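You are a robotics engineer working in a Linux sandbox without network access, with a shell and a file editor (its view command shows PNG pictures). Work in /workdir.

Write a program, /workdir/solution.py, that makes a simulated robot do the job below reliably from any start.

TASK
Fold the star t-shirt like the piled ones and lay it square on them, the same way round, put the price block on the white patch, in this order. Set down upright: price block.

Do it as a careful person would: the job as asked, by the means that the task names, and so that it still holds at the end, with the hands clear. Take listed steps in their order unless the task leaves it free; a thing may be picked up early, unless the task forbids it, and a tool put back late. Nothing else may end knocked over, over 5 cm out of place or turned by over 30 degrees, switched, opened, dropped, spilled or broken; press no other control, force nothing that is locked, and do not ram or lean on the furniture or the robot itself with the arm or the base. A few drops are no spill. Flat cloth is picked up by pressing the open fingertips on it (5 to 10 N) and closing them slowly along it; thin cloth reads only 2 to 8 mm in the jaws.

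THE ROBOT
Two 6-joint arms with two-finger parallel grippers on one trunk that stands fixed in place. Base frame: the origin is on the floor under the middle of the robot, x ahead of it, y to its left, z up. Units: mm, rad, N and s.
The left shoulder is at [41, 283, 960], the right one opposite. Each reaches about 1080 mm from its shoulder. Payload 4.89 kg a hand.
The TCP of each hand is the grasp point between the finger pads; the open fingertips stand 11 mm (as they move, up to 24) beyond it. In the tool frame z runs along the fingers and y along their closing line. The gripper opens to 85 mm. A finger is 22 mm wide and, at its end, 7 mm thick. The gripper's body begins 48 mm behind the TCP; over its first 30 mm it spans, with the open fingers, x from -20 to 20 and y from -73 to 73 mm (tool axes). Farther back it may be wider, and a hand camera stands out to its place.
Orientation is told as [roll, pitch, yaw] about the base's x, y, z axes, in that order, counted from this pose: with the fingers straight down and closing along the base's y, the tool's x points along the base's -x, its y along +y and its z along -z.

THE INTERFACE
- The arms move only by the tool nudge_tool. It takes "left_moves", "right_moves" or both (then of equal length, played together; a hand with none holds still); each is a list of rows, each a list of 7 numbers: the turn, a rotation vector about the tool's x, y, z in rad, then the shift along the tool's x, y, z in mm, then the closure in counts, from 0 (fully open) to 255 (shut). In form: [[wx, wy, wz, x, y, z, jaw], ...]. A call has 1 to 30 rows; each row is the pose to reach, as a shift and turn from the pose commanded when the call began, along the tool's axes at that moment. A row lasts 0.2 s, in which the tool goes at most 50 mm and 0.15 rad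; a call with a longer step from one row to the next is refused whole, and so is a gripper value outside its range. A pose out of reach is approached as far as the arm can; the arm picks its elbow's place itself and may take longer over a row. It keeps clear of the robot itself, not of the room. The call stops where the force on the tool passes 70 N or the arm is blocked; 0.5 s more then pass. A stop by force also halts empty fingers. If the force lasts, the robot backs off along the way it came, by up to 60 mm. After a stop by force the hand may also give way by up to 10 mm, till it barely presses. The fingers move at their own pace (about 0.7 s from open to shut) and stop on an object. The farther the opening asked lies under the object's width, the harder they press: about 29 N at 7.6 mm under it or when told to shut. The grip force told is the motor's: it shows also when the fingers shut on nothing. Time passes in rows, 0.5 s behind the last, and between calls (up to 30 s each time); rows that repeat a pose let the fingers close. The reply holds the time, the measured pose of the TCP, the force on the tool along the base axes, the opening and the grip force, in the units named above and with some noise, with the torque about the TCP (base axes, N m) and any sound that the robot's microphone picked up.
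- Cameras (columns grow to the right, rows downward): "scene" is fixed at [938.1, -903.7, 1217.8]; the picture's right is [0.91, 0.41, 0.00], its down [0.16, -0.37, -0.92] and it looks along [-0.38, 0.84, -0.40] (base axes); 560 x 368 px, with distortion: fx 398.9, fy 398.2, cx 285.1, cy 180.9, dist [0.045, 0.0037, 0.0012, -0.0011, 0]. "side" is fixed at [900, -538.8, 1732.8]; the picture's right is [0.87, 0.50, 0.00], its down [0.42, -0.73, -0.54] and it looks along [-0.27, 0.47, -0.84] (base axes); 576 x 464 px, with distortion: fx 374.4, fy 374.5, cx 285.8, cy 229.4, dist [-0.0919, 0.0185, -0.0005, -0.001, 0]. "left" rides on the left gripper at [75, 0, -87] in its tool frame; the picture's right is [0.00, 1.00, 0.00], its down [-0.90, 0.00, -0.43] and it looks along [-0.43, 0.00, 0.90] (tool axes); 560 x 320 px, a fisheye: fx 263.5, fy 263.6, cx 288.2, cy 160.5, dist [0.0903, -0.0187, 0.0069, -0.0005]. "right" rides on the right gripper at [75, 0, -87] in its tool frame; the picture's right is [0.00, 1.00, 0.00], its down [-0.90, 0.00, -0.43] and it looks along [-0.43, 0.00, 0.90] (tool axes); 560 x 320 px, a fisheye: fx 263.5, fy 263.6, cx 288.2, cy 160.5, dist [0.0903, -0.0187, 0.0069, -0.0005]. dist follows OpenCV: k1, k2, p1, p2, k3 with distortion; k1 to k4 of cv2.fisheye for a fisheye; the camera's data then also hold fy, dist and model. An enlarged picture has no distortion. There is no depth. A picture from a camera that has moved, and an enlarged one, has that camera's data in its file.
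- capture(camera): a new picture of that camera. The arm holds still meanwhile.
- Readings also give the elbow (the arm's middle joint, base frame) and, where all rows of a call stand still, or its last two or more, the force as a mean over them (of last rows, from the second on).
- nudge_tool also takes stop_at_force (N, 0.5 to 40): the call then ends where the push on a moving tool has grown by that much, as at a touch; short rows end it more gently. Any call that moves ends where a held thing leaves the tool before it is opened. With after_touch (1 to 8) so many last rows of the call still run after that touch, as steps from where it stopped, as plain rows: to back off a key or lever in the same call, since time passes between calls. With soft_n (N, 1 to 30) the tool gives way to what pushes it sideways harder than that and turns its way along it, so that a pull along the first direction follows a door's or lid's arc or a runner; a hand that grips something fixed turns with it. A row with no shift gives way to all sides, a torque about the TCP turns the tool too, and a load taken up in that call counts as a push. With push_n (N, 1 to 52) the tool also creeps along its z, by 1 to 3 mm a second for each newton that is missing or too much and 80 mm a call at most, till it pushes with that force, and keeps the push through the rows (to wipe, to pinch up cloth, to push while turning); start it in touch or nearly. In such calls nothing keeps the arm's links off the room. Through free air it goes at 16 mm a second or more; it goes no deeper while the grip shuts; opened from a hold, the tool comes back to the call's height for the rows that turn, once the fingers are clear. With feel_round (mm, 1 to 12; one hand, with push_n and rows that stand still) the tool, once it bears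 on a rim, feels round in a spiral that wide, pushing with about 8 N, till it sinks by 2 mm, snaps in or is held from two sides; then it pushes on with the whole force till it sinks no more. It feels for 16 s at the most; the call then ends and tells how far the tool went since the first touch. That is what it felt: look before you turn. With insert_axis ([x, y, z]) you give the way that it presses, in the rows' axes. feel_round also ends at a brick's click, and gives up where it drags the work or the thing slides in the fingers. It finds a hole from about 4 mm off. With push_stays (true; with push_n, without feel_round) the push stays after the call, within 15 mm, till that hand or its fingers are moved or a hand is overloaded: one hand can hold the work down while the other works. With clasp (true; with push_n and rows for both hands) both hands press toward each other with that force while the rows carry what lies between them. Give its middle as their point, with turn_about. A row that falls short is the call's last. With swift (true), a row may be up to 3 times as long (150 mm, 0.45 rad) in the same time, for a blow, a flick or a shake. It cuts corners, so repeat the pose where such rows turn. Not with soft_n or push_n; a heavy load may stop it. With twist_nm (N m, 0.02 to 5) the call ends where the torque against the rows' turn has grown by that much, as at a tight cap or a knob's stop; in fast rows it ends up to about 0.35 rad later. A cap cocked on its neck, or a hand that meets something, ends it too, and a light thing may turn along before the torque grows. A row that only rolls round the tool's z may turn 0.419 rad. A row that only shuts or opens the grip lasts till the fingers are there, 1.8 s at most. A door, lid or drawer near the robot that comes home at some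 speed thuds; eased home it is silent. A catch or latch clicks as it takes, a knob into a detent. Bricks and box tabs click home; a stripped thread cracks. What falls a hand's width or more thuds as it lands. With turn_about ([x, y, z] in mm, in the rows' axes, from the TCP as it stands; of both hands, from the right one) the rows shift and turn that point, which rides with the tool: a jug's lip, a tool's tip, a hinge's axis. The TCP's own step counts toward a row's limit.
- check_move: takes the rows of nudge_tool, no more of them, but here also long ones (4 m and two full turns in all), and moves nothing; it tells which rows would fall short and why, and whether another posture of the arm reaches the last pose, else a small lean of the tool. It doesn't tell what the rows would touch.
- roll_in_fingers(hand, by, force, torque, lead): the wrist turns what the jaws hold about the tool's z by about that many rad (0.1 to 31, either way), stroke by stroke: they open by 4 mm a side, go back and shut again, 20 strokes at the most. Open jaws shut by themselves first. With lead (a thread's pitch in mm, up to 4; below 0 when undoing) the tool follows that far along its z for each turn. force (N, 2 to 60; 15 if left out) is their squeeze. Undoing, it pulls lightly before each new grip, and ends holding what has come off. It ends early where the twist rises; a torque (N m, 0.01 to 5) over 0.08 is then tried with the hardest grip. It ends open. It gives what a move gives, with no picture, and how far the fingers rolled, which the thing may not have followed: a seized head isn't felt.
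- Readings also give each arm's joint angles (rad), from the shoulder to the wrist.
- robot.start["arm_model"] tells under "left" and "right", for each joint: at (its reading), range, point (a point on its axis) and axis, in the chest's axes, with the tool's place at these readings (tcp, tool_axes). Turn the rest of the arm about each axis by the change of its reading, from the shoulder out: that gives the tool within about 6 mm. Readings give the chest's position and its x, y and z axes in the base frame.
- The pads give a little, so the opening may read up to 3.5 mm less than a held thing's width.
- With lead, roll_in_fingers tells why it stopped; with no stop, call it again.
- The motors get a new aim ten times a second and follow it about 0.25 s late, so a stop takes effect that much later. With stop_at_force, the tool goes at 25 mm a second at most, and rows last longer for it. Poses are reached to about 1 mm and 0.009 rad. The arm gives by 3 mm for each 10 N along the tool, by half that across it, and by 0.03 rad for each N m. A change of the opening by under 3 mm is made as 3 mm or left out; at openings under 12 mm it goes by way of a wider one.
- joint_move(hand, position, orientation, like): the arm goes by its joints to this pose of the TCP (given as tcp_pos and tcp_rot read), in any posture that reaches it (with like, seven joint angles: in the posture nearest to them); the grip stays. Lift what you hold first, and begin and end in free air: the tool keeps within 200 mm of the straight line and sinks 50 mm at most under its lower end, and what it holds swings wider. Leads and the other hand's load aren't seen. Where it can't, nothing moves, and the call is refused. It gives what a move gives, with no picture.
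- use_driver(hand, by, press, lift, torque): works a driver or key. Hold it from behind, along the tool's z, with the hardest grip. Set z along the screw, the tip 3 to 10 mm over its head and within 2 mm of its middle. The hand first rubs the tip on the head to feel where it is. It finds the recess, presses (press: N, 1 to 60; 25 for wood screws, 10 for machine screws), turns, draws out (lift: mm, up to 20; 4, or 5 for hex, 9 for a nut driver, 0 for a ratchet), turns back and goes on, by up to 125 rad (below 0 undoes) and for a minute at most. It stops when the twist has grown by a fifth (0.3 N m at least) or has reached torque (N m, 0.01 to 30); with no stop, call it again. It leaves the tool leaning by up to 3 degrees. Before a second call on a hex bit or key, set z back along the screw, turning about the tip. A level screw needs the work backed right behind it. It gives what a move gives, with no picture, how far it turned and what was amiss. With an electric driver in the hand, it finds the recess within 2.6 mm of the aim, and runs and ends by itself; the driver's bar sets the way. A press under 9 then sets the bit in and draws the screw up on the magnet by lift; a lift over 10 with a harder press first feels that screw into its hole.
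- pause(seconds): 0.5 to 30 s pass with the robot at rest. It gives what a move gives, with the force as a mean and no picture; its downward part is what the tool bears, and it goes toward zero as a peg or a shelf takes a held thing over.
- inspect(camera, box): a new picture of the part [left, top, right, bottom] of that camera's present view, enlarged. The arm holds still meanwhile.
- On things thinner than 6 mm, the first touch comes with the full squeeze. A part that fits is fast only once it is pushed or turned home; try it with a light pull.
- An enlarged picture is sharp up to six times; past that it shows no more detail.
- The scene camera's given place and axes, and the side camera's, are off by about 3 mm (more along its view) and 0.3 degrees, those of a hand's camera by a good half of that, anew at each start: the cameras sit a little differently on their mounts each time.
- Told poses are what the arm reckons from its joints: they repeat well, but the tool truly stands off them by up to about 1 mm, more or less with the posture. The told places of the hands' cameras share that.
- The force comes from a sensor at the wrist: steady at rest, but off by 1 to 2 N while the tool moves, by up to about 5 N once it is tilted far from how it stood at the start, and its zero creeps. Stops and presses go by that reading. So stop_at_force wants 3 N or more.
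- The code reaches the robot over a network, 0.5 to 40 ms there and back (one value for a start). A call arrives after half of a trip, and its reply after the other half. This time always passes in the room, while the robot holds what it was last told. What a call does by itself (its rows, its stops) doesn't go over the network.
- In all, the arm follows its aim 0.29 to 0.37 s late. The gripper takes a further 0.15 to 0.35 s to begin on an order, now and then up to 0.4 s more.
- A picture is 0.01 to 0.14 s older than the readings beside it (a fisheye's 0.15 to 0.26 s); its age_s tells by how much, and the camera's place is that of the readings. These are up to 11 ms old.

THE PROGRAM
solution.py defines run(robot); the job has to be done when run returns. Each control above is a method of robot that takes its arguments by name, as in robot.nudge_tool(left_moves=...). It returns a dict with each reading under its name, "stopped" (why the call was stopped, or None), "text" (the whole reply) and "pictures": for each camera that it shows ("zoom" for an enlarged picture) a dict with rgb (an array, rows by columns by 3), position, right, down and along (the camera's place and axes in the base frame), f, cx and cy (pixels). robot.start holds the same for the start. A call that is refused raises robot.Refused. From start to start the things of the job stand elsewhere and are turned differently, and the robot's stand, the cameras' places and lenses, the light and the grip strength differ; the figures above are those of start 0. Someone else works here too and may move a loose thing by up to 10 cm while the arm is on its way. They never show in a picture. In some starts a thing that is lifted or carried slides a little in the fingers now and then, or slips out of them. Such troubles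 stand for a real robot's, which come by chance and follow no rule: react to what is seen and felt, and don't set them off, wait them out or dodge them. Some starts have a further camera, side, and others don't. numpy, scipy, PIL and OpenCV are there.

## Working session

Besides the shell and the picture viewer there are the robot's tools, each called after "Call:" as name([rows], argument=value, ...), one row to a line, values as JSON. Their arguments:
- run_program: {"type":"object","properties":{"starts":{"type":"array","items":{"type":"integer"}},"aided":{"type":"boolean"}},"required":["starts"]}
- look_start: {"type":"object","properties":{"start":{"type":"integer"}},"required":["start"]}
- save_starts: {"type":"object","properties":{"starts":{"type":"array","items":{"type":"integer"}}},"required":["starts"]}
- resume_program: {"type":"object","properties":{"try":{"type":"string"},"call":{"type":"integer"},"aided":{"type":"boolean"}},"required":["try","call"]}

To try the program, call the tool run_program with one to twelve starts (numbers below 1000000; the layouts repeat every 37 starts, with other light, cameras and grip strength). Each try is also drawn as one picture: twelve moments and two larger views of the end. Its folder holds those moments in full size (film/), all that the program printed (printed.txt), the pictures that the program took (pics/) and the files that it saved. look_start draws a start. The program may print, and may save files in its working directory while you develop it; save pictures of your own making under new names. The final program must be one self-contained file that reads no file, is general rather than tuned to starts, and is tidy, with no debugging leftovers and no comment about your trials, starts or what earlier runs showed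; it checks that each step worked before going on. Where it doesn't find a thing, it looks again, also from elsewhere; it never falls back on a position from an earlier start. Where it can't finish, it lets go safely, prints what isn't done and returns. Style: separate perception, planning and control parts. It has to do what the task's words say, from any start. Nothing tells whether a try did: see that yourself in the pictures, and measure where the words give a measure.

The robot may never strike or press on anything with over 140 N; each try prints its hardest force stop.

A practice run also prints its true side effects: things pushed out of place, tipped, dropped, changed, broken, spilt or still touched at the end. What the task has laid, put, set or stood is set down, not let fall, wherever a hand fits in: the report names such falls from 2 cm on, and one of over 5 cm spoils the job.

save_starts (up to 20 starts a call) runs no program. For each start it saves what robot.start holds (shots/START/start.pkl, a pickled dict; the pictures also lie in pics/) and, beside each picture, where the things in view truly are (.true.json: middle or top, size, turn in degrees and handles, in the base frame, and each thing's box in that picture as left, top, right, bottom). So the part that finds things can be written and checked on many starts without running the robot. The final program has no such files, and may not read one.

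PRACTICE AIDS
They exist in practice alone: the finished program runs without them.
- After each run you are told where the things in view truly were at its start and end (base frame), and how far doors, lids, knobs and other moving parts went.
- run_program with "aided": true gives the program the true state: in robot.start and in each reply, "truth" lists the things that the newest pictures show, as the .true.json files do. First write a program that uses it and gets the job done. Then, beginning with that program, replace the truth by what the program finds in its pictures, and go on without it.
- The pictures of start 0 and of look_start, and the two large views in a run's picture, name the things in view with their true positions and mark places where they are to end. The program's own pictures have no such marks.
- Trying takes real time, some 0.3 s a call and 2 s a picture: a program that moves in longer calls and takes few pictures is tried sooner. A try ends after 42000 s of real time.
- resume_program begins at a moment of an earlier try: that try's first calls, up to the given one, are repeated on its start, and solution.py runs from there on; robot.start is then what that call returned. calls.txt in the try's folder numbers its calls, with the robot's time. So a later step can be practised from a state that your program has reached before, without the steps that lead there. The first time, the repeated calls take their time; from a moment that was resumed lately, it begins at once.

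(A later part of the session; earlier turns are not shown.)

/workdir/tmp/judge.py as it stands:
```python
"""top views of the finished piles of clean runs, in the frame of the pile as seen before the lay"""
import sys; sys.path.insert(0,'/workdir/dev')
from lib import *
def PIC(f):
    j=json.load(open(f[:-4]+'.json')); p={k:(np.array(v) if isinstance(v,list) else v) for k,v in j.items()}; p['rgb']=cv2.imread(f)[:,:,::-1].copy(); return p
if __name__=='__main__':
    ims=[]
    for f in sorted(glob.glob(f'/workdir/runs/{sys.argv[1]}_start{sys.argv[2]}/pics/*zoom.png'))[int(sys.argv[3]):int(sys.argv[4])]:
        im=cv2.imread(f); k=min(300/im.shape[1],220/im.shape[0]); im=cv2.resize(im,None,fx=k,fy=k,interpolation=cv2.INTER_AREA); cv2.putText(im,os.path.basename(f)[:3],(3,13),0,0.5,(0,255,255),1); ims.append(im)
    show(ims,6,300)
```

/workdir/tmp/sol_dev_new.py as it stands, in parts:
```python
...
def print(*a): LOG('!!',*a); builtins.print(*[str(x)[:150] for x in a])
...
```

Call:
run_program(starts=[540527,249588,174112,779728,930880,363992,893376,372938,997949,240140])

```text
start 540527: the program ran to its end; ended at 276 s after 169 calls; force stops 0; side effects: none; picture: runs/056_start540527/film.png
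truly, at the start (base frame, mm): blue star t-shirt middle [747.0, 349.0, 778.0], its own corners (two of the hem, then the upper outer ends) [[678.0, 356.0, 746.0], [734.0, 350.0, 745.0], [766.0, 253.0, 745.0], [696.0, 436.0, 749.0]], the middle of its top edge [835.0, 337.0, 745.0], 21% lying open; price block middle [681.0, -462.0, 755.0], turned 73.0 degrees; white patch top [607.0, -272.0, 748.0], turned -93.0 degrees; folded blue t-shirt middle [779.0, -286.0, 779.0], turned -92.0 degrees; folded blue t-shirt middle [789.0, -285.0, 758.0], turned -94.0 degrees; black stall board middle [744.0, -280.0, 744.0], turned -93.0 degrees; white tub middle [740.0, 347.0, 780.0], turned -95.0 degrees
truly, at the end (base frame, mm): blue star t-shirt middle [771.0, -277.0, 802.0], its own corners (two of the hem, then the upper outer ends) [[826.0, -318.0, 791.0], [859.0, -342.0, 791.0], [805.0, -237.0, 805.0], [801.0, -319.0, 791.0]], the middle of its top edge [892.0, -277.0, 791.0], 28% lying open; price block middle [605.0, -274.0, 763.0], turned 86.0 degrees; white patch top [607.0, -272.0, 748.0], turned -93.0 degrees; white tub middle [744.0, 348.0, 780.0], turned -96.0 degrees; folded blue t-shirt middle [779.0, -286.0, 779.0], turned -92.0 degrees; black stall board middle [744.0, -280.0, 744.0], turned -93.0 degrees; folded blue t-shirt middle [789.0, -285.0, 758.0], turned -94.0 degrees

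start 249588: the program ran to its end; ended at 284 s after 182 calls; force stops 0; side effects: none; picture: runs/056_start249588/film.png
truly, at the start (base frame, mm): blue star t-shirt middle [758.0, 439.0, 778.0], its own corners (two of the hem, then the upper outer ends) [[690.0, 440.0, 746.0], [746.0, 438.0, 745.0], [784.0, 344.0, 745.0], [701.0, 522.0, 749.0]], the middle of its top edge [847.0, 432.0, 745.0], 21% lying open; price block middle [626.0, -395.0, 755.0], turned 108.0 degrees; white patch top [558.0, -173.0, 748.0], turned -91.0 degrees; folded blue t-shirt middle [730.0, -180.0, 779.0], turned -89.0 degrees; black stall board middle [696.0, -175.0, 744.0], turned -91.0 degrees; folded blue t-shirt middle [740.0, -177.0, 758.0], turned -92.0 degrees; white tub middle [752.0, 436.0, 780.0], turned -91.0 degrees
truly, at the end (base frame, mm): blue star t-shirt middle [718.0, -175.0, 800.0], its own corners (two of the hem, then the upper outer ends) [[799.0, -163.0, 791.0], [805.0, -233.0, 796.0], [741.0, -130.0, 799.0], [754.0, -214.0, 791.0]], the middle of its top edge [831.0, -181.0, 794.0], 28% lying open; price block middle [557.0, -174.0, 763.0], turned 90.0 degrees; white patch top [558.0, -173.0, 748.0], turned -91.0 degrees; folded blue t-shirt middle [730.0, -180.0, 779.0], turned -89.0 degrees; black stall board middle [696.0, -175.0, 744.0], turned -91.0 degrees; folded blue t-shirt middle [740.0, -177.0, 758.0], turned -92.0 degrees; white tub middle [751.0, 432.0, 780.0], turned -92.0 degrees
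The price block: the load slipped out of a hand.

start 174112: the program ran to its end; ended at 653 s after 370 calls; force stops 0; side effects: none; picture: runs/056_start174112/film.png
truly, at the start (base frame, mm): blue star t-shirt middle [734.0, 352.0, 778.0], its own corners (two of the hem, then the upper outer ends) [[666.0, 339.0, 746.0], [722.0, 349.0, 745.0], [780.0, 266.0, 745.0], [660.0, 421.0, 749.0]], the middle of its top edge [822.0, 365.0, 745.0], 21% lying open; price block middle [675.0, -465.0, 755.0], turned 123.0 degrees; white patch top [605.0, -251.0, 748.0], turned -87.0 degrees; white tub middle [728.0, 348.0, 780.0], turned -79.0 degrees; folded blue t-shirt middle [777.0, -246.0, 779.0], turned -85.0 degrees; folded blue t-shirt middle [789.0, -239.0, 758.0], turned -88.0 degrees; black stall board middle [742.0, -243.0, 744.0], turned -87.0 degrees
truly, at the end (base frame, mm): blue star t-shirt middle [756.0, -237.0, 801.0], its own corners (two of the hem, then the upper outer ends) [[812.0, -253.0, 794.0], [839.0, -264.0, 793.0], [787.0, -191.0, 798.0], [802.0, -283.0, 791.0]], the middle of its top edge [874.0, -227.0, 795.0], 29% lying open; price block middle [605.0, -254.0, 763.0], turned 92.0 degrees; white patch top [605.0, -251.0, 748.0], turned -87.0 degrees; white tub middle [727.0, 346.0, 780.0], turned -79.0 degrees; folded blue t-shirt middle [777.0, -246.0, 779.0], turned -85.0 degrees; black stall board middle [742.0, -243.0, 744.0], turned -87.0 degrees; folded blue t-shirt middle [789.0, -239.0, 758.0], turned -88.0 degrees
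The shirt is taken up anew: it is not evenly doubled.
The shirt is taken up anew: it does not hang by the right corners.
The shirt is taken up anew: it does not hang by the right corners.
The shirt is taken up anew: it does not hang by the right corners.
The shirt is taken up anew: a move ended early: stopped in row 26 (right hand): the held thing left the tool; the commanded pose is now the measured one.

start 779728: the program ran to its end; ended at 285 s after 170 calls; force stops 0; side effects: none; picture: runs/056_start779728/film.png
truly, at the start (base frame, mm): blue star t-shirt middle [734.0, 352.0, 778.0], its own corners (two of the hem, then the upper outer ends) [[666.0, 339.0, 746.0], [722.0, 349.0, 745.0], [780.0, 265.0, 745.0], [660.0, 421.0, 749.0]], the middle of its top edge [822.0, 364.0, 745.0], 21% lying open; price block middle [675.0, -465.0, 755.0], turned 123.0 degrees; white patch top [605.0, -251.0, 748.0], turned -87.0 degrees; white tub middle [728.0, 347.0, 780.0], turned -79.0 degrees; folded blue t-shirt middle [777.0, -246.0, 779.0], turned -85.0 degrees; black stall board middle [742.0, -243.0, 744.0], turned -87.0 degrees; folded blue t-shirt middle [789.0, -239.0, 758.0], turned -88.0 degrees
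truly, at the end (base frame, mm): blue star t-shirt middle [763.0, -244.0, 802.0], its own corners (two of the hem, then the upper outer ends) [[846.0, -244.0, 791.0], [848.0, -282.0, 791.0], [780.0, -200.0, 808.0], [815.0, -259.0, 794.0]], the middle of its top edge [870.0, -232.0, 794.0], 28% lying open; price block middle [603.0, -254.0, 763.0], turned 95.0 degrees; white patch top [605.0, -251.0, 748.0], turned -87.0 degrees; white tub middle [731.0, 348.0, 780.0], turned -79.0 degrees; folded blue t-shirt middle [777.0, -246.0, 779.0], turned -85.0 degrees; black stall board middle [742.0, -243.0, 744.0], turned -87.0 degrees; folded blue t-shirt middle [789.0, -239.0, 758.0], turned -88.0 degrees

start 930880: the program ran to its end; ended at 319 s after 196 calls; force stops 0; side effects: none; picture: runs/056_start930880/film.png
truly, at the start (base frame, mm): blue star t-shirt middle [932.0, 425.0, 778.0], its own corners (two of the hem, then the upper outer ends) [[863.0, 422.0, 746.0], [919.0, 424.0, 745.0], [964.0, 332.0, 745.0], [869.0, 505.0, 749.0]], the middle of its top edge [1021.0, 424.0, 745.0], 21% lying open; price block middle [776.0, -417.0, 755.0], turned 89.0 degrees; white patch top [762.0, -220.0, 748.0], turned -90.0 degrees; black stall board middle [899.0, -220.0, 744.0], turned -90.0 degrees; folded blue t-shirt middle [934.0, -224.0, 779.0], turned -89.0 degrees; folded blue t-shirt middle [944.0, -220.0, 758.0], turned -91.0 degrees
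truly, at the end (base frame, mm): blue star t-shirt middle [928.0, -214.0, 801.0], its own corners (two of the hem, then the upper outer ends) [[997.0, -227.0, 799.0], [1015.0, -243.0, 792.0], [936.0, -169.0, 805.0], [974.0, -243.0, 793.0]], the middle of its top edge [1043.0, -215.0, 794.0], 29% lying open; price block middle [774.0, -231.0, 763.0], turned 96.0 degrees; white patch top [774.0, -230.0, 748.0], turned -84.0 degrees; black stall board middle [911.0, -216.0, 744.0], turned -84.0 degrees; folded blue t-shirt middle [946.0, -217.0, 779.0], turned -83.0 degrees; white tub middle [928.0, 419.0, 780.0], turned -88.0 degrees; folded blue t-shirt middle [958.0, -208.0, 758.0], turned -86.0 degrees

start 363992: the program ran to its end; ended at 316 s after 195 calls; force stops 0; side effects: none; picture: runs/056_start363992/film.png
truly, at the start (base frame, mm): blue star t-shirt middle [758.0, 439.0, 778.0], its own corners (two of the hem, then the upper outer ends) [[690.0, 440.0, 746.0], [746.0, 438.0, 745.0], [784.0, 344.0, 745.0], [701.0, 522.0, 749.0]], the middle of its top edge [847.0, 432.0, 745.0], 21% lying open; price block middle [626.0, -395.0, 755.0], turned 108.0 degrees; white patch top [558.0, -173.0, 748.0], turned -91.0 degrees; folded blue t-shirt middle [730.0, -180.0, 779.0], turned -89.0 degrees; black stall board middle [696.0, -175.0, 744.0], turned -91.0 degrees; white tub middle [752.0, 436.0, 780.0], turned -91.0 degrees; folded blue t-shirt middle [740.0, -177.0, 758.0], turned -92.0 degrees
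truly, at the end (base frame, mm): blue star t-shirt middle [724.0, -178.0, 804.0], its own corners (two of the hem, then the upper outer ends) [[790.0, -220.0, 795.0], [810.0, -240.0, 791.0], [756.0, -217.0, 810.0], [754.0, -207.0, 790.0]], the middle of its top edge [840.0, -163.0, 794.0], 28% lying open; price block middle [558.0, -173.0, 763.0], turned 90.0 degrees; white patch top [558.0, -173.0, 748.0], turned -91.0 degrees; folded blue t-shirt middle [730.0, -180.0, 779.0], turned -89.0 degrees; black stall board middle [696.0, -175.0, 744.0], turned -91.0 degrees; folded blue t-shirt middle [740.0, -177.0, 758.0], turned -92.0 degrees; white tub middle [750.0, 433.0, 780.0], turned -91.0 degrees
The price block: the load slipped out of a hand.
The price block: a move ended early: stopped in row 17 (right hand): the held thing left the tool; the commanded pose is now the measured one.

start 893376: the program ran to its end; ended at 276 s after 168 calls; force stops 0; side effects: none; picture: runs/056_start893376/film.png
truly, at the start (base frame, mm): blue star t-shirt middle [785.0, 418.0, 778.0], its own corners (two of the hem, then the upper outer ends) [[716.0, 420.0, 746.0], [772.0, 418.0, 745.0], [809.0, 323.0, 745.0], [730.0, 502.0, 749.0]], the middle of its top edge [874.0, 409.0, 745.0], 21% lying open; price block middle [631.0, -388.0, 755.0], turned 78.0 degrees; white patch top [562.0, -170.0, 748.0], turned -90.0 degrees; folded blue t-shirt middle [734.0, -175.0, 779.0], turned -89.0 degrees; black stall board middle [699.0, -170.0, 744.0], turned -90.0 degrees; folded blue t-shirt middle [744.0, -171.0, 758.0], turned -91.0 degrees; white tub middle [779.0, 415.0, 780.0], turned -92.0 degrees
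truly, at the end (base frame, mm): blue star t-shirt middle [728.0, -168.0, 802.0], its own corners (two of the hem, then the upper outer ends) [[810.0, -193.0, 791.0], [819.0, -241.0, 791.0], [760.0, -252.0, 807.0], [750.0, -194.0, 790.0]], the middle of its top edge [838.0, -159.0, 796.0], 28% lying open; price block middle [560.0, -172.0, 763.0], turned 91.0 degrees; white patch top [561.0, -170.0, 748.0], turned -90.0 degrees; folded blue t-shirt middle [734.0, -175.0, 779.0], turned -89.0 degrees; black stall board middle [699.0, -170.0, 744.0], turned -90.0 degrees; folded blue t-shirt middle [744.0, -171.0, 758.0], turned -91.0 degrees; white tub middle [780.0, 413.0, 780.0], turned -93.0 degrees

start 372938: the program ran to its end; ended at 810 s after 481 calls; force stops 0; side effects: none; picture: runs/056_start372938/film.png
truly, at the start (base frame, mm): blue star t-shirt middle [879.0, 302.0, 778.0], its own corners (two of the hem, then the upper outer ends) [[810.0, 301.0, 746.0], [867.0, 302.0, 745.0], [909.0, 209.0, 745.0], [819.0, 383.0, 749.0]], the middle of its top edge [968.0, 299.0, 745.0], 21% lying open; price block middle [727.0, -496.0, 755.0], turned 114.0 degrees; white patch top [699.0, -240.0, 748.0], turned -91.0 degrees; folded blue t-shirt middle [871.0, -247.0, 779.0], turned -90.0 degrees; black stall board middle [836.0, -242.0, 744.0], turned -91.0 degrees; folded blue t-shirt middle [881.0, -244.0, 758.0], turned -92.0 degrees; white tub middle [873.0, 299.0, 780.0], turned -89.0 degrees
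truly, at the end (base frame, mm): blue star t-shirt middle [869.0, -243.0, 801.0], its own corners (two of the hem, then the upper outer ends) [[976.0, -242.0, 791.0], [964.0, -281.0, 797.0], [869.0, -199.0, 810.0], [902.0, -277.0, 790.0]], the middle of its top edge [977.0, -241.0, 804.0], 28% lying open; price block middle [698.0, -243.0, 763.0], turned 90.0 degrees; white patch top [698.0, -240.0, 748.0], turned -91.0 degrees; folded blue t-shirt middle [870.0, -248.0, 779.0], turned -90.0 degrees; black stall board middle [835.0, -243.0, 744.0], turned -91.0 degrees; folded blue t-shirt middle [880.0, -245.0, 758.0], turned -92.0 degrees; white tub middle [872.0, 300.0, 780.0], turned -89.0 degrees
The shirt is taken up anew: it is not evenly doubled.
The shirt is taken up anew: it is not evenly doubled.
The shirt is taken up anew: it does not hang by the right corners.
The shirt is taken up anew: the star is not to be seen.

start 997949: the program ran to its end; ended at 304 s after 194 calls; force stops 0; side effects: none; picture: runs/056_start997949/film.png
truly, at the start (base frame, mm): blue star t-shirt middle [918.0, 445.0, 778.0], its own corners (two of the hem, then the upper outer ends) [[850.0, 449.0, 746.0], [906.0, 445.0, 745.0], [940.0, 349.0, 745.0], [864.0, 530.0, 749.0]], the middle of its top edge [1007.0, 434.0, 745.0], 21% lying open; price block middle [755.0, -471.0, 755.0], turned 109.0 degrees; white patch top [708.0, -260.0, 748.0], turned -90.0 degrees; white tub middle [912.0, 442.0, 780.0], turned -94.0 degrees
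truly, at the end (base frame, mm): blue star t-shirt middle [873.0, -262.0, 803.0], its own corners (two of the hem, then the upper outer ends) [[950.0, -255.0, 795.0], [931.0, -335.0, 797.0], [904.0, -225.0, 809.0], [922.0, -281.0, 793.0]], the middle of its top edge [989.0, -256.0, 791.0], 28% lying open; price block middle [706.0, -261.0, 763.0], turned 89.0 degrees; white patch top [706.0, -259.0, 748.0], turned -90.0 degrees; folded blue t-shirt middle [878.0, -264.0, 779.0], turned -89.0 degrees; black stall board middle [843.0, -259.0, 744.0], turned -90.0 degrees; folded blue t-shirt middle [888.0, -260.0, 758.0], turned -92.0 degrees; white tub middle [910.0, 444.0, 780.0], turned -94.0 degrees

start 240140: the program ran to its end; ended at 277 s after 168 calls; force stops 0; side effects: none; picture: runs/056_start240140/film.png
truly, at the start (base frame, mm): blue star t-shirt middle [840.0, 475.0, 778.0], its own corners (two of the hem, then the upper outer ends) [[772.0, 480.0, 746.0], [827.0, 475.0, 745.0], [861.0, 379.0, 745.0], [788.0, 561.0, 749.0]], the middle of its top edge [928.0, 463.0, 745.0], 21% lying open; price block middle [631.0, -420.0, 755.0], turned 59.0 degrees; white patch top [609.0, -213.0, 748.0], turned -89.0 degrees; folded blue t-shirt middle [782.0, -214.0, 779.0], turned -88.0 degrees; black stall board middle [747.0, -210.0, 744.0], turned -89.0 degrees; folded blue t-shirt middle [792.0, -209.0, 758.0], turned -90.0 degrees
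truly, at the end (base frame, mm): blue star t-shirt middle [765.0, -209.0, 802.0], its own corners (two of the hem, then the upper outer ends) [[841.0, -228.0, 791.0], [850.0, -281.0, 791.0], [783.0, -186.0, 800.0], [802.0, -228.0, 791.0]], the middle of its top edge [875.0, -193.0, 794.0], 28% lying open; price block middle [608.0, -214.0, 763.0], turned 92.0 degrees; white patch top [609.0, -213.0, 748.0], turned -89.0 degrees; folded blue t-shirt middle [782.0, -214.0, 779.0], turned -88.0 degrees; black stall board middle [747.0, -210.0, 744.0], turned -89.0 degrees; folded blue t-shirt middle [792.0, -209.0, 758.0], turned -90.0 degrees; white tub middle [836.0, 471.0, 780.0], turned -95.0 degrees
```

```bash
cd /workdir; cmp solution.py runs/056_start540527/solution.py && echo same; python3 tmp/judge2.py 056
```

```text
same
540527 31 pile [219. 182.] lo [-116.  -91.] hi [124. 103.] size [240. 194.] w [179 187 191 191 194] star [ 5. -0.] -1.4 print 0.98
249588 23 pile [219. 181.] lo [-118.  -98.] hi [116. 103.] size [234. 201.] w [194 193 197 198 200] star [-1. -1.] -3.3 print 0.98
174112 27 pile [218. 182.] lo [-124.  -92.] hi [115. 106.] size [238. 198.] w [186 189 192 195 197] star [1. 4.] -0.2 print 0.96
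779728 27 pile [216. 179.] lo [-120.  -95.] hi [111. 102.] size [231. 197.] w [180 190 195 197 192] star [ 5. -1.] -2.6 print 0.99
930880 34 pile [220. 185.] lo [-121. -100.] hi [123.  99.] size [244. 199.] w [191 194 195 197 199] star [ 2. -3.] -5.6 print 0.92
363992 23 pile [218. 180.] lo [-115.  -98.] hi [123.  95.] size [238. 193.] w [183 191 191 184 186] star [ 3. -1.] -0.7 print 0.96
893376 11 pile [219. 182.] lo [-117.  -97.] hi [118. 106.] size [235. 203.] w [176 193 196 201 201] star [-6.  7.] -3.3 print 0.9
372938 15 pile [218. 182.] lo [-109.  -95.] hi [130. 104.] size [239. 199.] w [180 192 192 193 193] star [ 1. -3.] -1.8 print 0.98
997949 22 pile [214. 178.] lo [-112.  -99.] hi [131.  96.] size [243. 195.] w [173 178 184 190 194] star [11. -1.] -5.5 print 1.04
240140 10 pile [216. 179.] lo [-121.  -98.] hi [113. 107.] size [234. 205.] w [190 198 201 199 197] star [-4.  1.] 1.1 print 1.0
```

View /workdir/tmp/s.jpg

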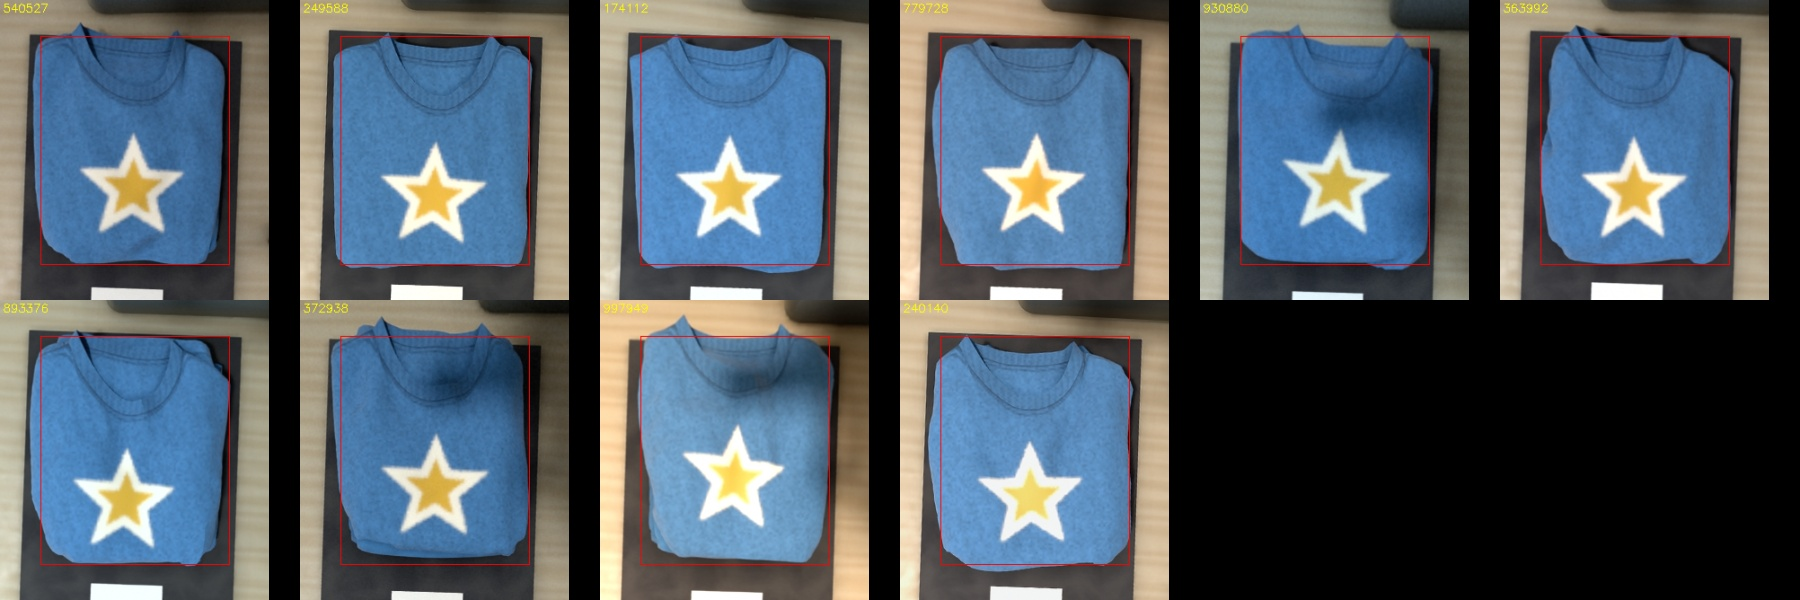

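```bash
cd /workdir; python3 - <<'E'
import cv2,numpy as np
S=[540527, 249588, 174112, 779728, 930880, 363992, 893376, 372938, 997949, 240140]
ims=[]
for s in S:
    im=cv2.imread(f'runs/056_start{s}/film.png'); im=im[600:]; im=cv2.resize(im,(960,300)); cv2.putText(im,str(s),(5,20),0,0.7,(0,0,255),2); ims.append(im)
cv2.imwrite('tmp/ends.jpg',np.vstack([np.hstack(ims[i:i+2]) for i in range(0,10,2)]))
E
for s in 249588 363992; do cat runs/056_start$s/printed.txt | cut -c1-120; tail -42 runs/056_start$s/calls.txt | awk '{printf "%s:%s ",$2,substr($4,1,4)}'; echo; done; cat tmp/judge.py | head -30
```

```text
The price block: the load slipped out of a hand.
236.9:chec 239.7:nudg 239.7:capt 239.7:insp 240.2:chec 242.8:nudg 242.9:capt 242.9:insp 243.1:chec 245.1:nudg 245.1:capt 245.1:insp 245.5:chec 249.3:nudg 249.4:capt 249.4:insp 250.5:nudg 252.4:nudg 254.1:nudg 254.1:chec 257.1:nudg 257.1:chec 261.0:nudg 261.0:capt 261.0:insp 261.4:chec 265.3:nudg 265.3:capt 265.3:insp 266.4:nudg 268.4:nudg 270.0:nudg 273.7:nudg 275.7:nudg 275.7:chec 278.7:nudg 278.7:chec 282.0:nudg 282.0:capt 282.0:insp 282.4:chec 284.3:nudg 
The price block: the load slipped out of a hand.
The price block: a move ended early: stopped in row 17 (right hand): the held thing left the tool; the commanded pose is
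261.5:capt 261.6:insp 262.8:nudg 264.7:nudg 266.4:nudg 266.5:chec 269.6:nudg 269.6:chec 273.5:nudg 273.5:capt 273.5:insp 274.0:chec 278.3:nudg 278.4:capt 278.4:insp 279.6:nudg 281.6:nudg 283.2:nudg 287.1:nudg 287.1:chec 290.4:nudg 290.5:chec 293.8:nudg 293.8:capt 293.8:insp 294.2:chec 297.7:nudg 297.8:capt 297.8:insp 299.0:nudg 300.9:nudg 302.6:nudg 305.5:nudg 307.6:nudg 307.6:chec 310.7:nudg 310.7:chec 314.0:nudg 314.1:capt 314.1:insp 314.5:chec 316.2:nudg 
"""top views of the finished piles of clean runs, in the frame of the pile as seen before the lay"""
import sys; sys.path.insert(0,'/workdir/dev')
from lib import *
def PIC(f):
    j=json.load(open(f[:-4]+'.json')); p={k:(np.array(v) if isinstance(v,list) else v) for k,v in j.items()}; p['rgb']=cv2.imread(f)[:,:,::-1].copy(); return p
if __name__=='__main__':
    ims=[]
    for f in sorted(glob.glob(f'/workdir/runs/{sys.argv[1]}_start{sys.argv[2]}/pics/*zoom.png'))[int(sys.argv[3]):int(sys.argv[4])]:
        im=cv2.imread(f); k=min(300/im.shape[1],220/im.shape[0]); im=cv2.resize(im,None,fx=k,fy=k,interpolation=cv2.INTER_AREA); cv2.putText(im,os.path.basename(f)[:3],(3,13),0,0.5,(0,255,255),1); ims.append(im)
    show(ims,6,300)
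```

View /workdir/tmp/ends.jpg

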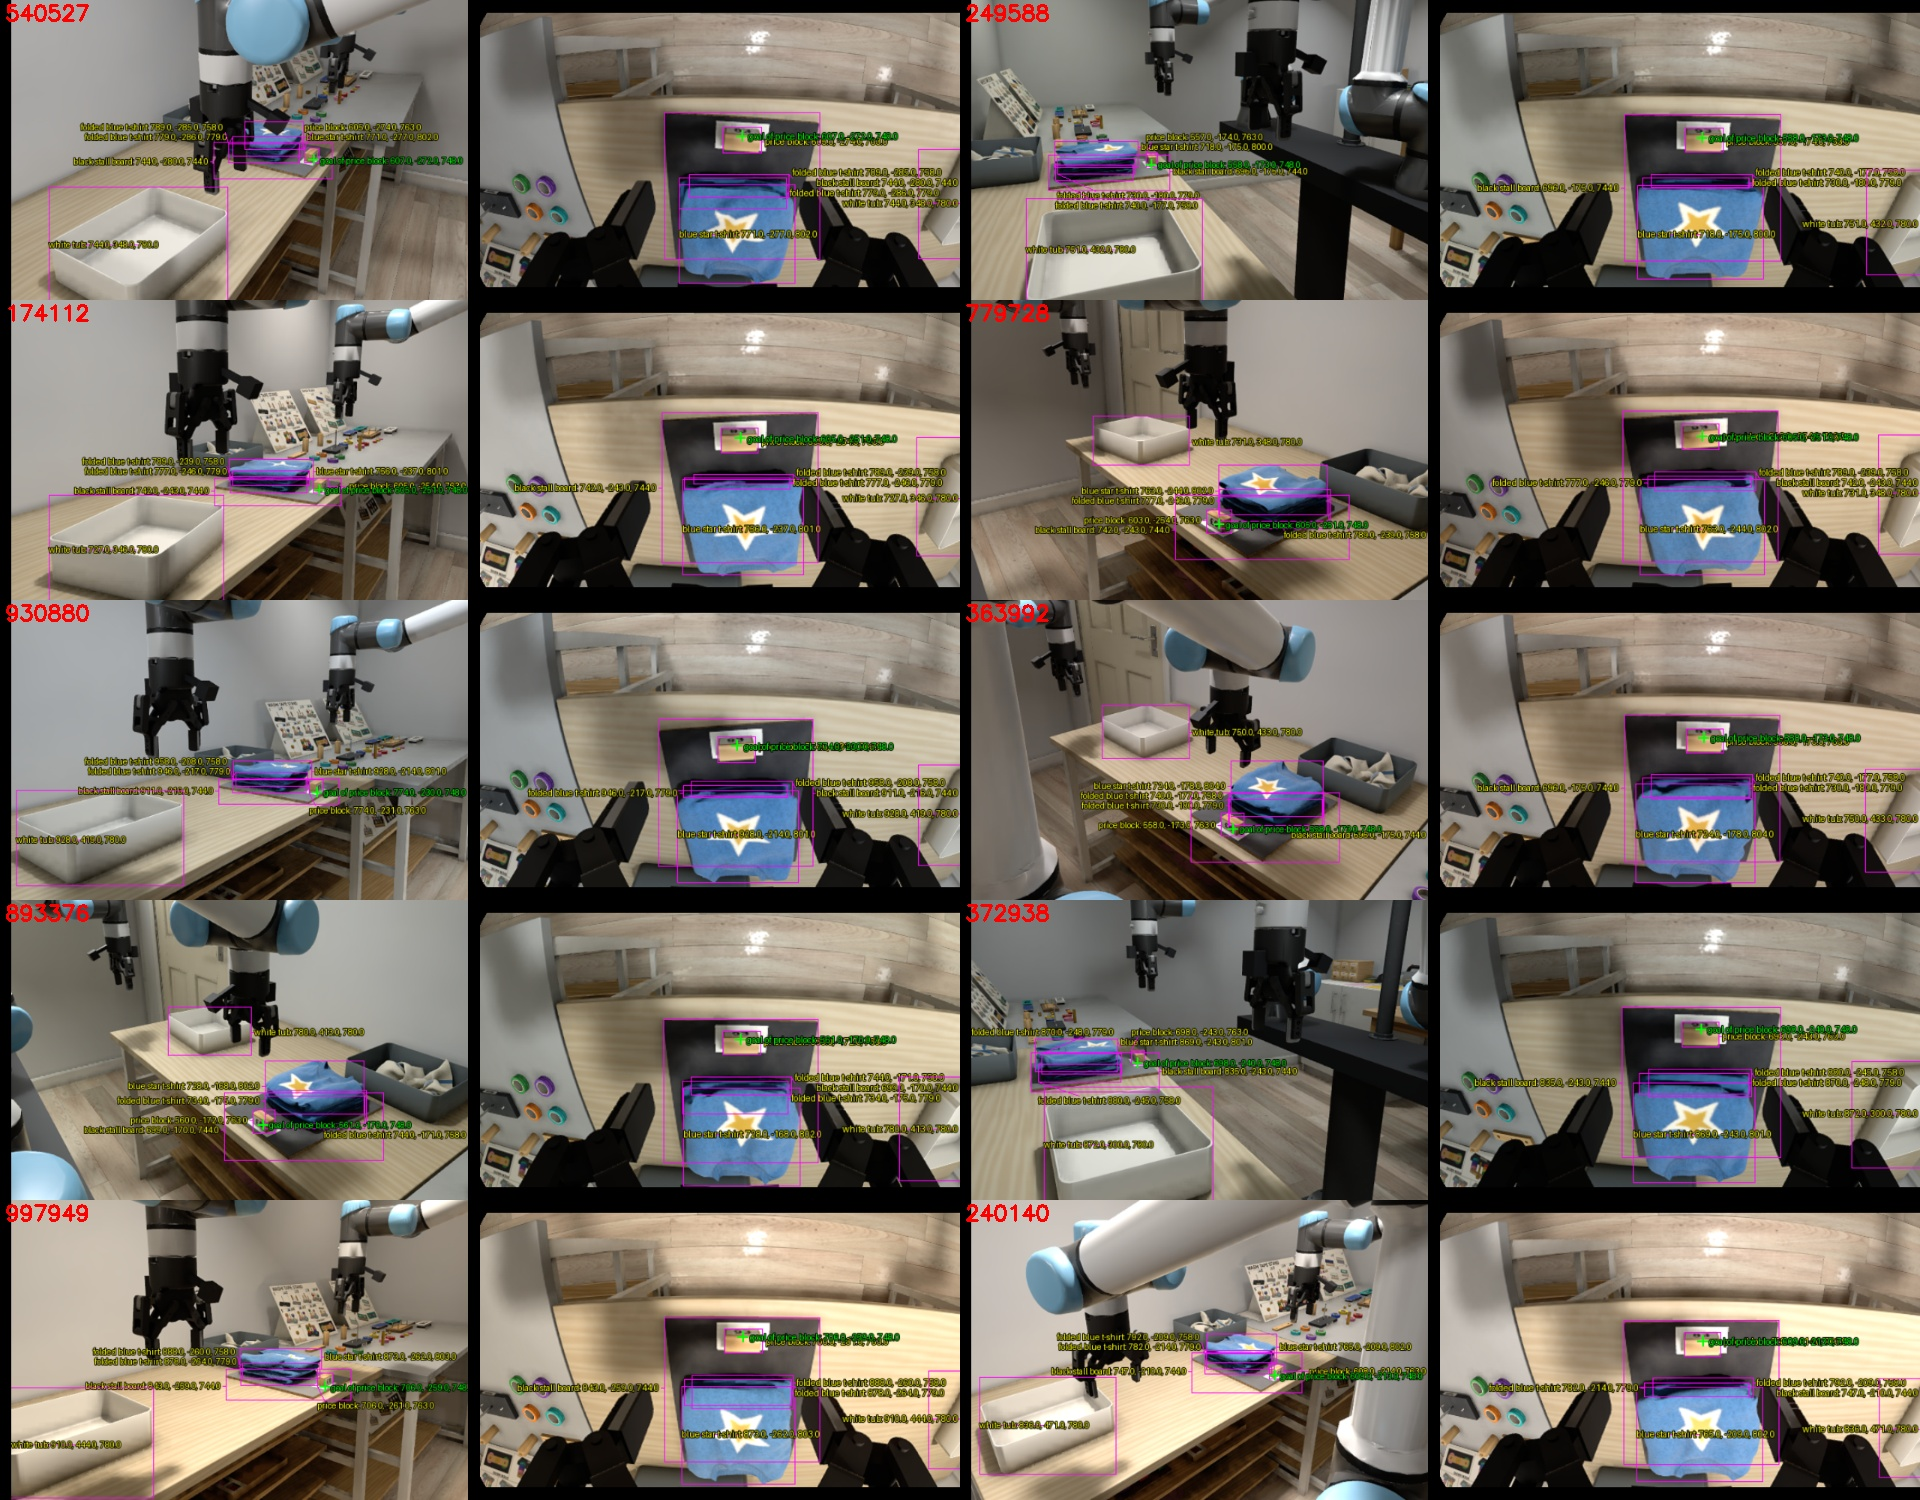

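```bash
cd /workdir; python3 tmp/judge.py 056 249588 -5 99; cp tmp/s.jpg tmp/b1.jpg; python3 tmp/judge.py 056 363992 -7 99; python3 -c "
import cv2,numpy as np
a,b=cv2.imread('tmp/b1.jpg'),cv2.imread('tmp/s.jpg'); w=max(a.shape[1],b.shape[1]); f=lambda x:np.pad(x,((0,0),(0,w-x.shape[1]),(0,0))); cv2.imwrite('tmp/b.jpg',np.vstack([f(a),f(b)]))"
```

```text
(no output)
```

View /workdir/tmp/b.jpg

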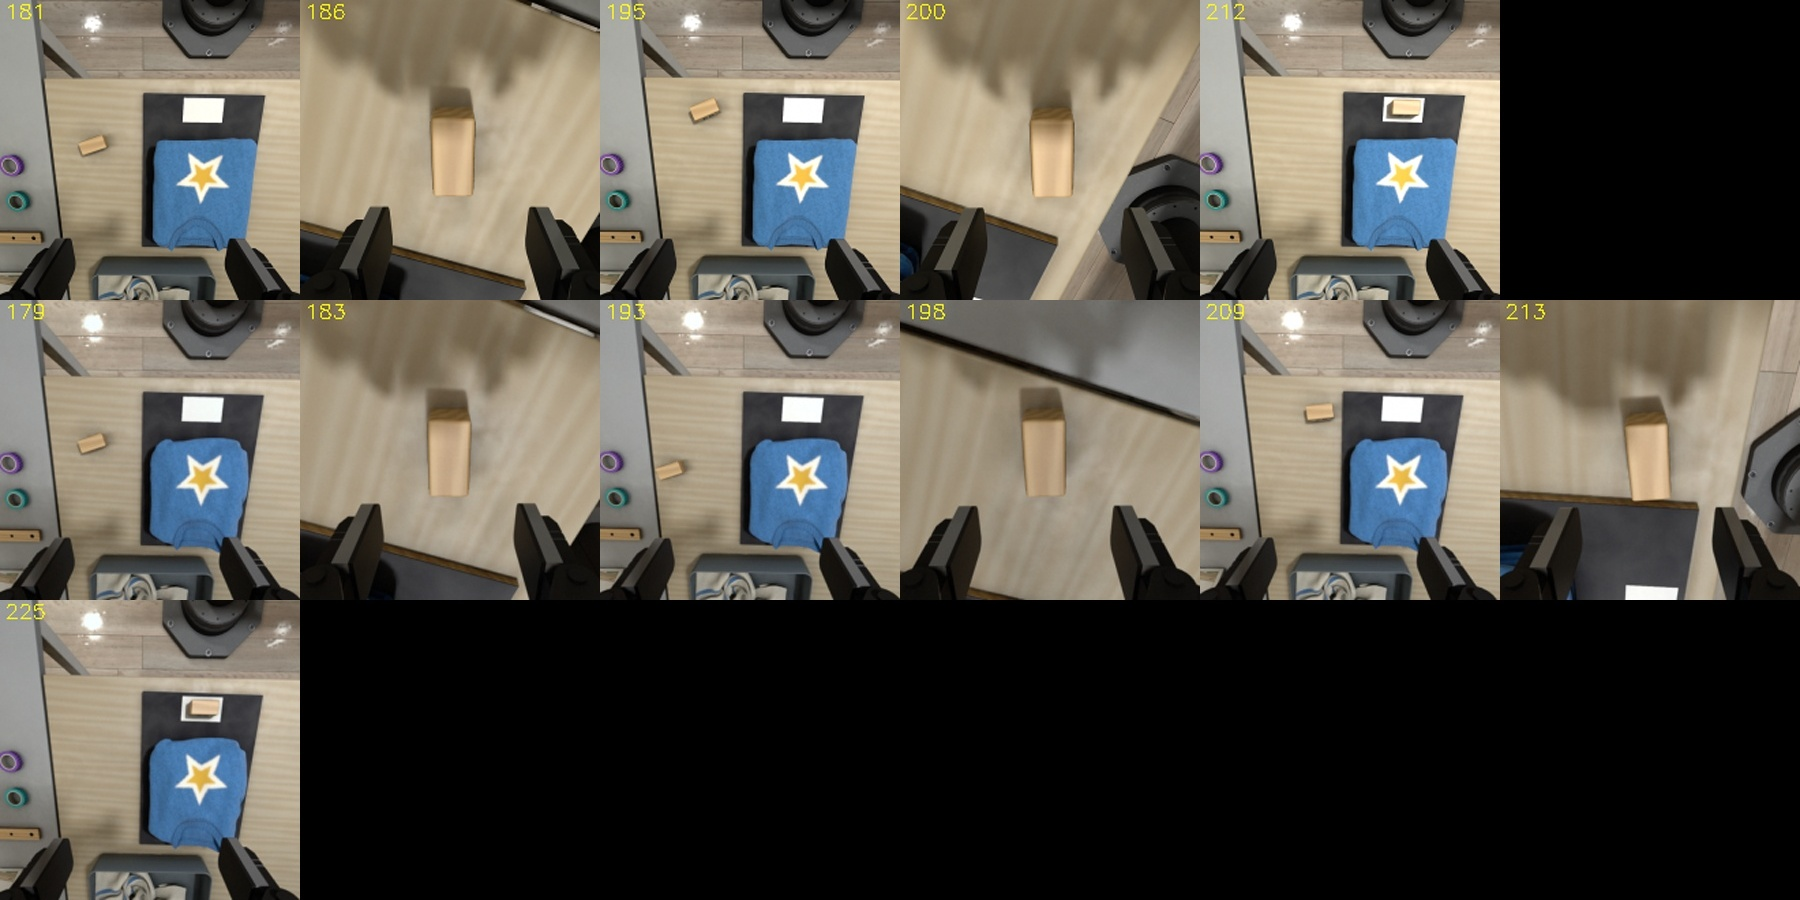

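```bash
cd /workdir; python3 - <<'E'
import ast,re
s=open('solution.py').read(); t=ast.parse(s)
names=[n.name for n in ast.walk(t) if isinstance(n,(ast.FunctionDef,ast.ClassDef))]+[x.id for n in t.body if isinstance(n,ast.Assign) for g in n.targets for x in ast.walk(g) if isinstance(x,ast.Name)]
print('unused',[n for n in names if len(re.findall(r'\b'+n+r'\b',s))<2])
print([l for l in s.split('\n') if re.search(r'(?i)trial|debug|todo|layout|\bstart \d|earlier run',l)])
E
cmp solution.py runs/056_start240140/solution.py && echo "tested file is in place"
```

```text
unused []
[]
tested file is in place
```

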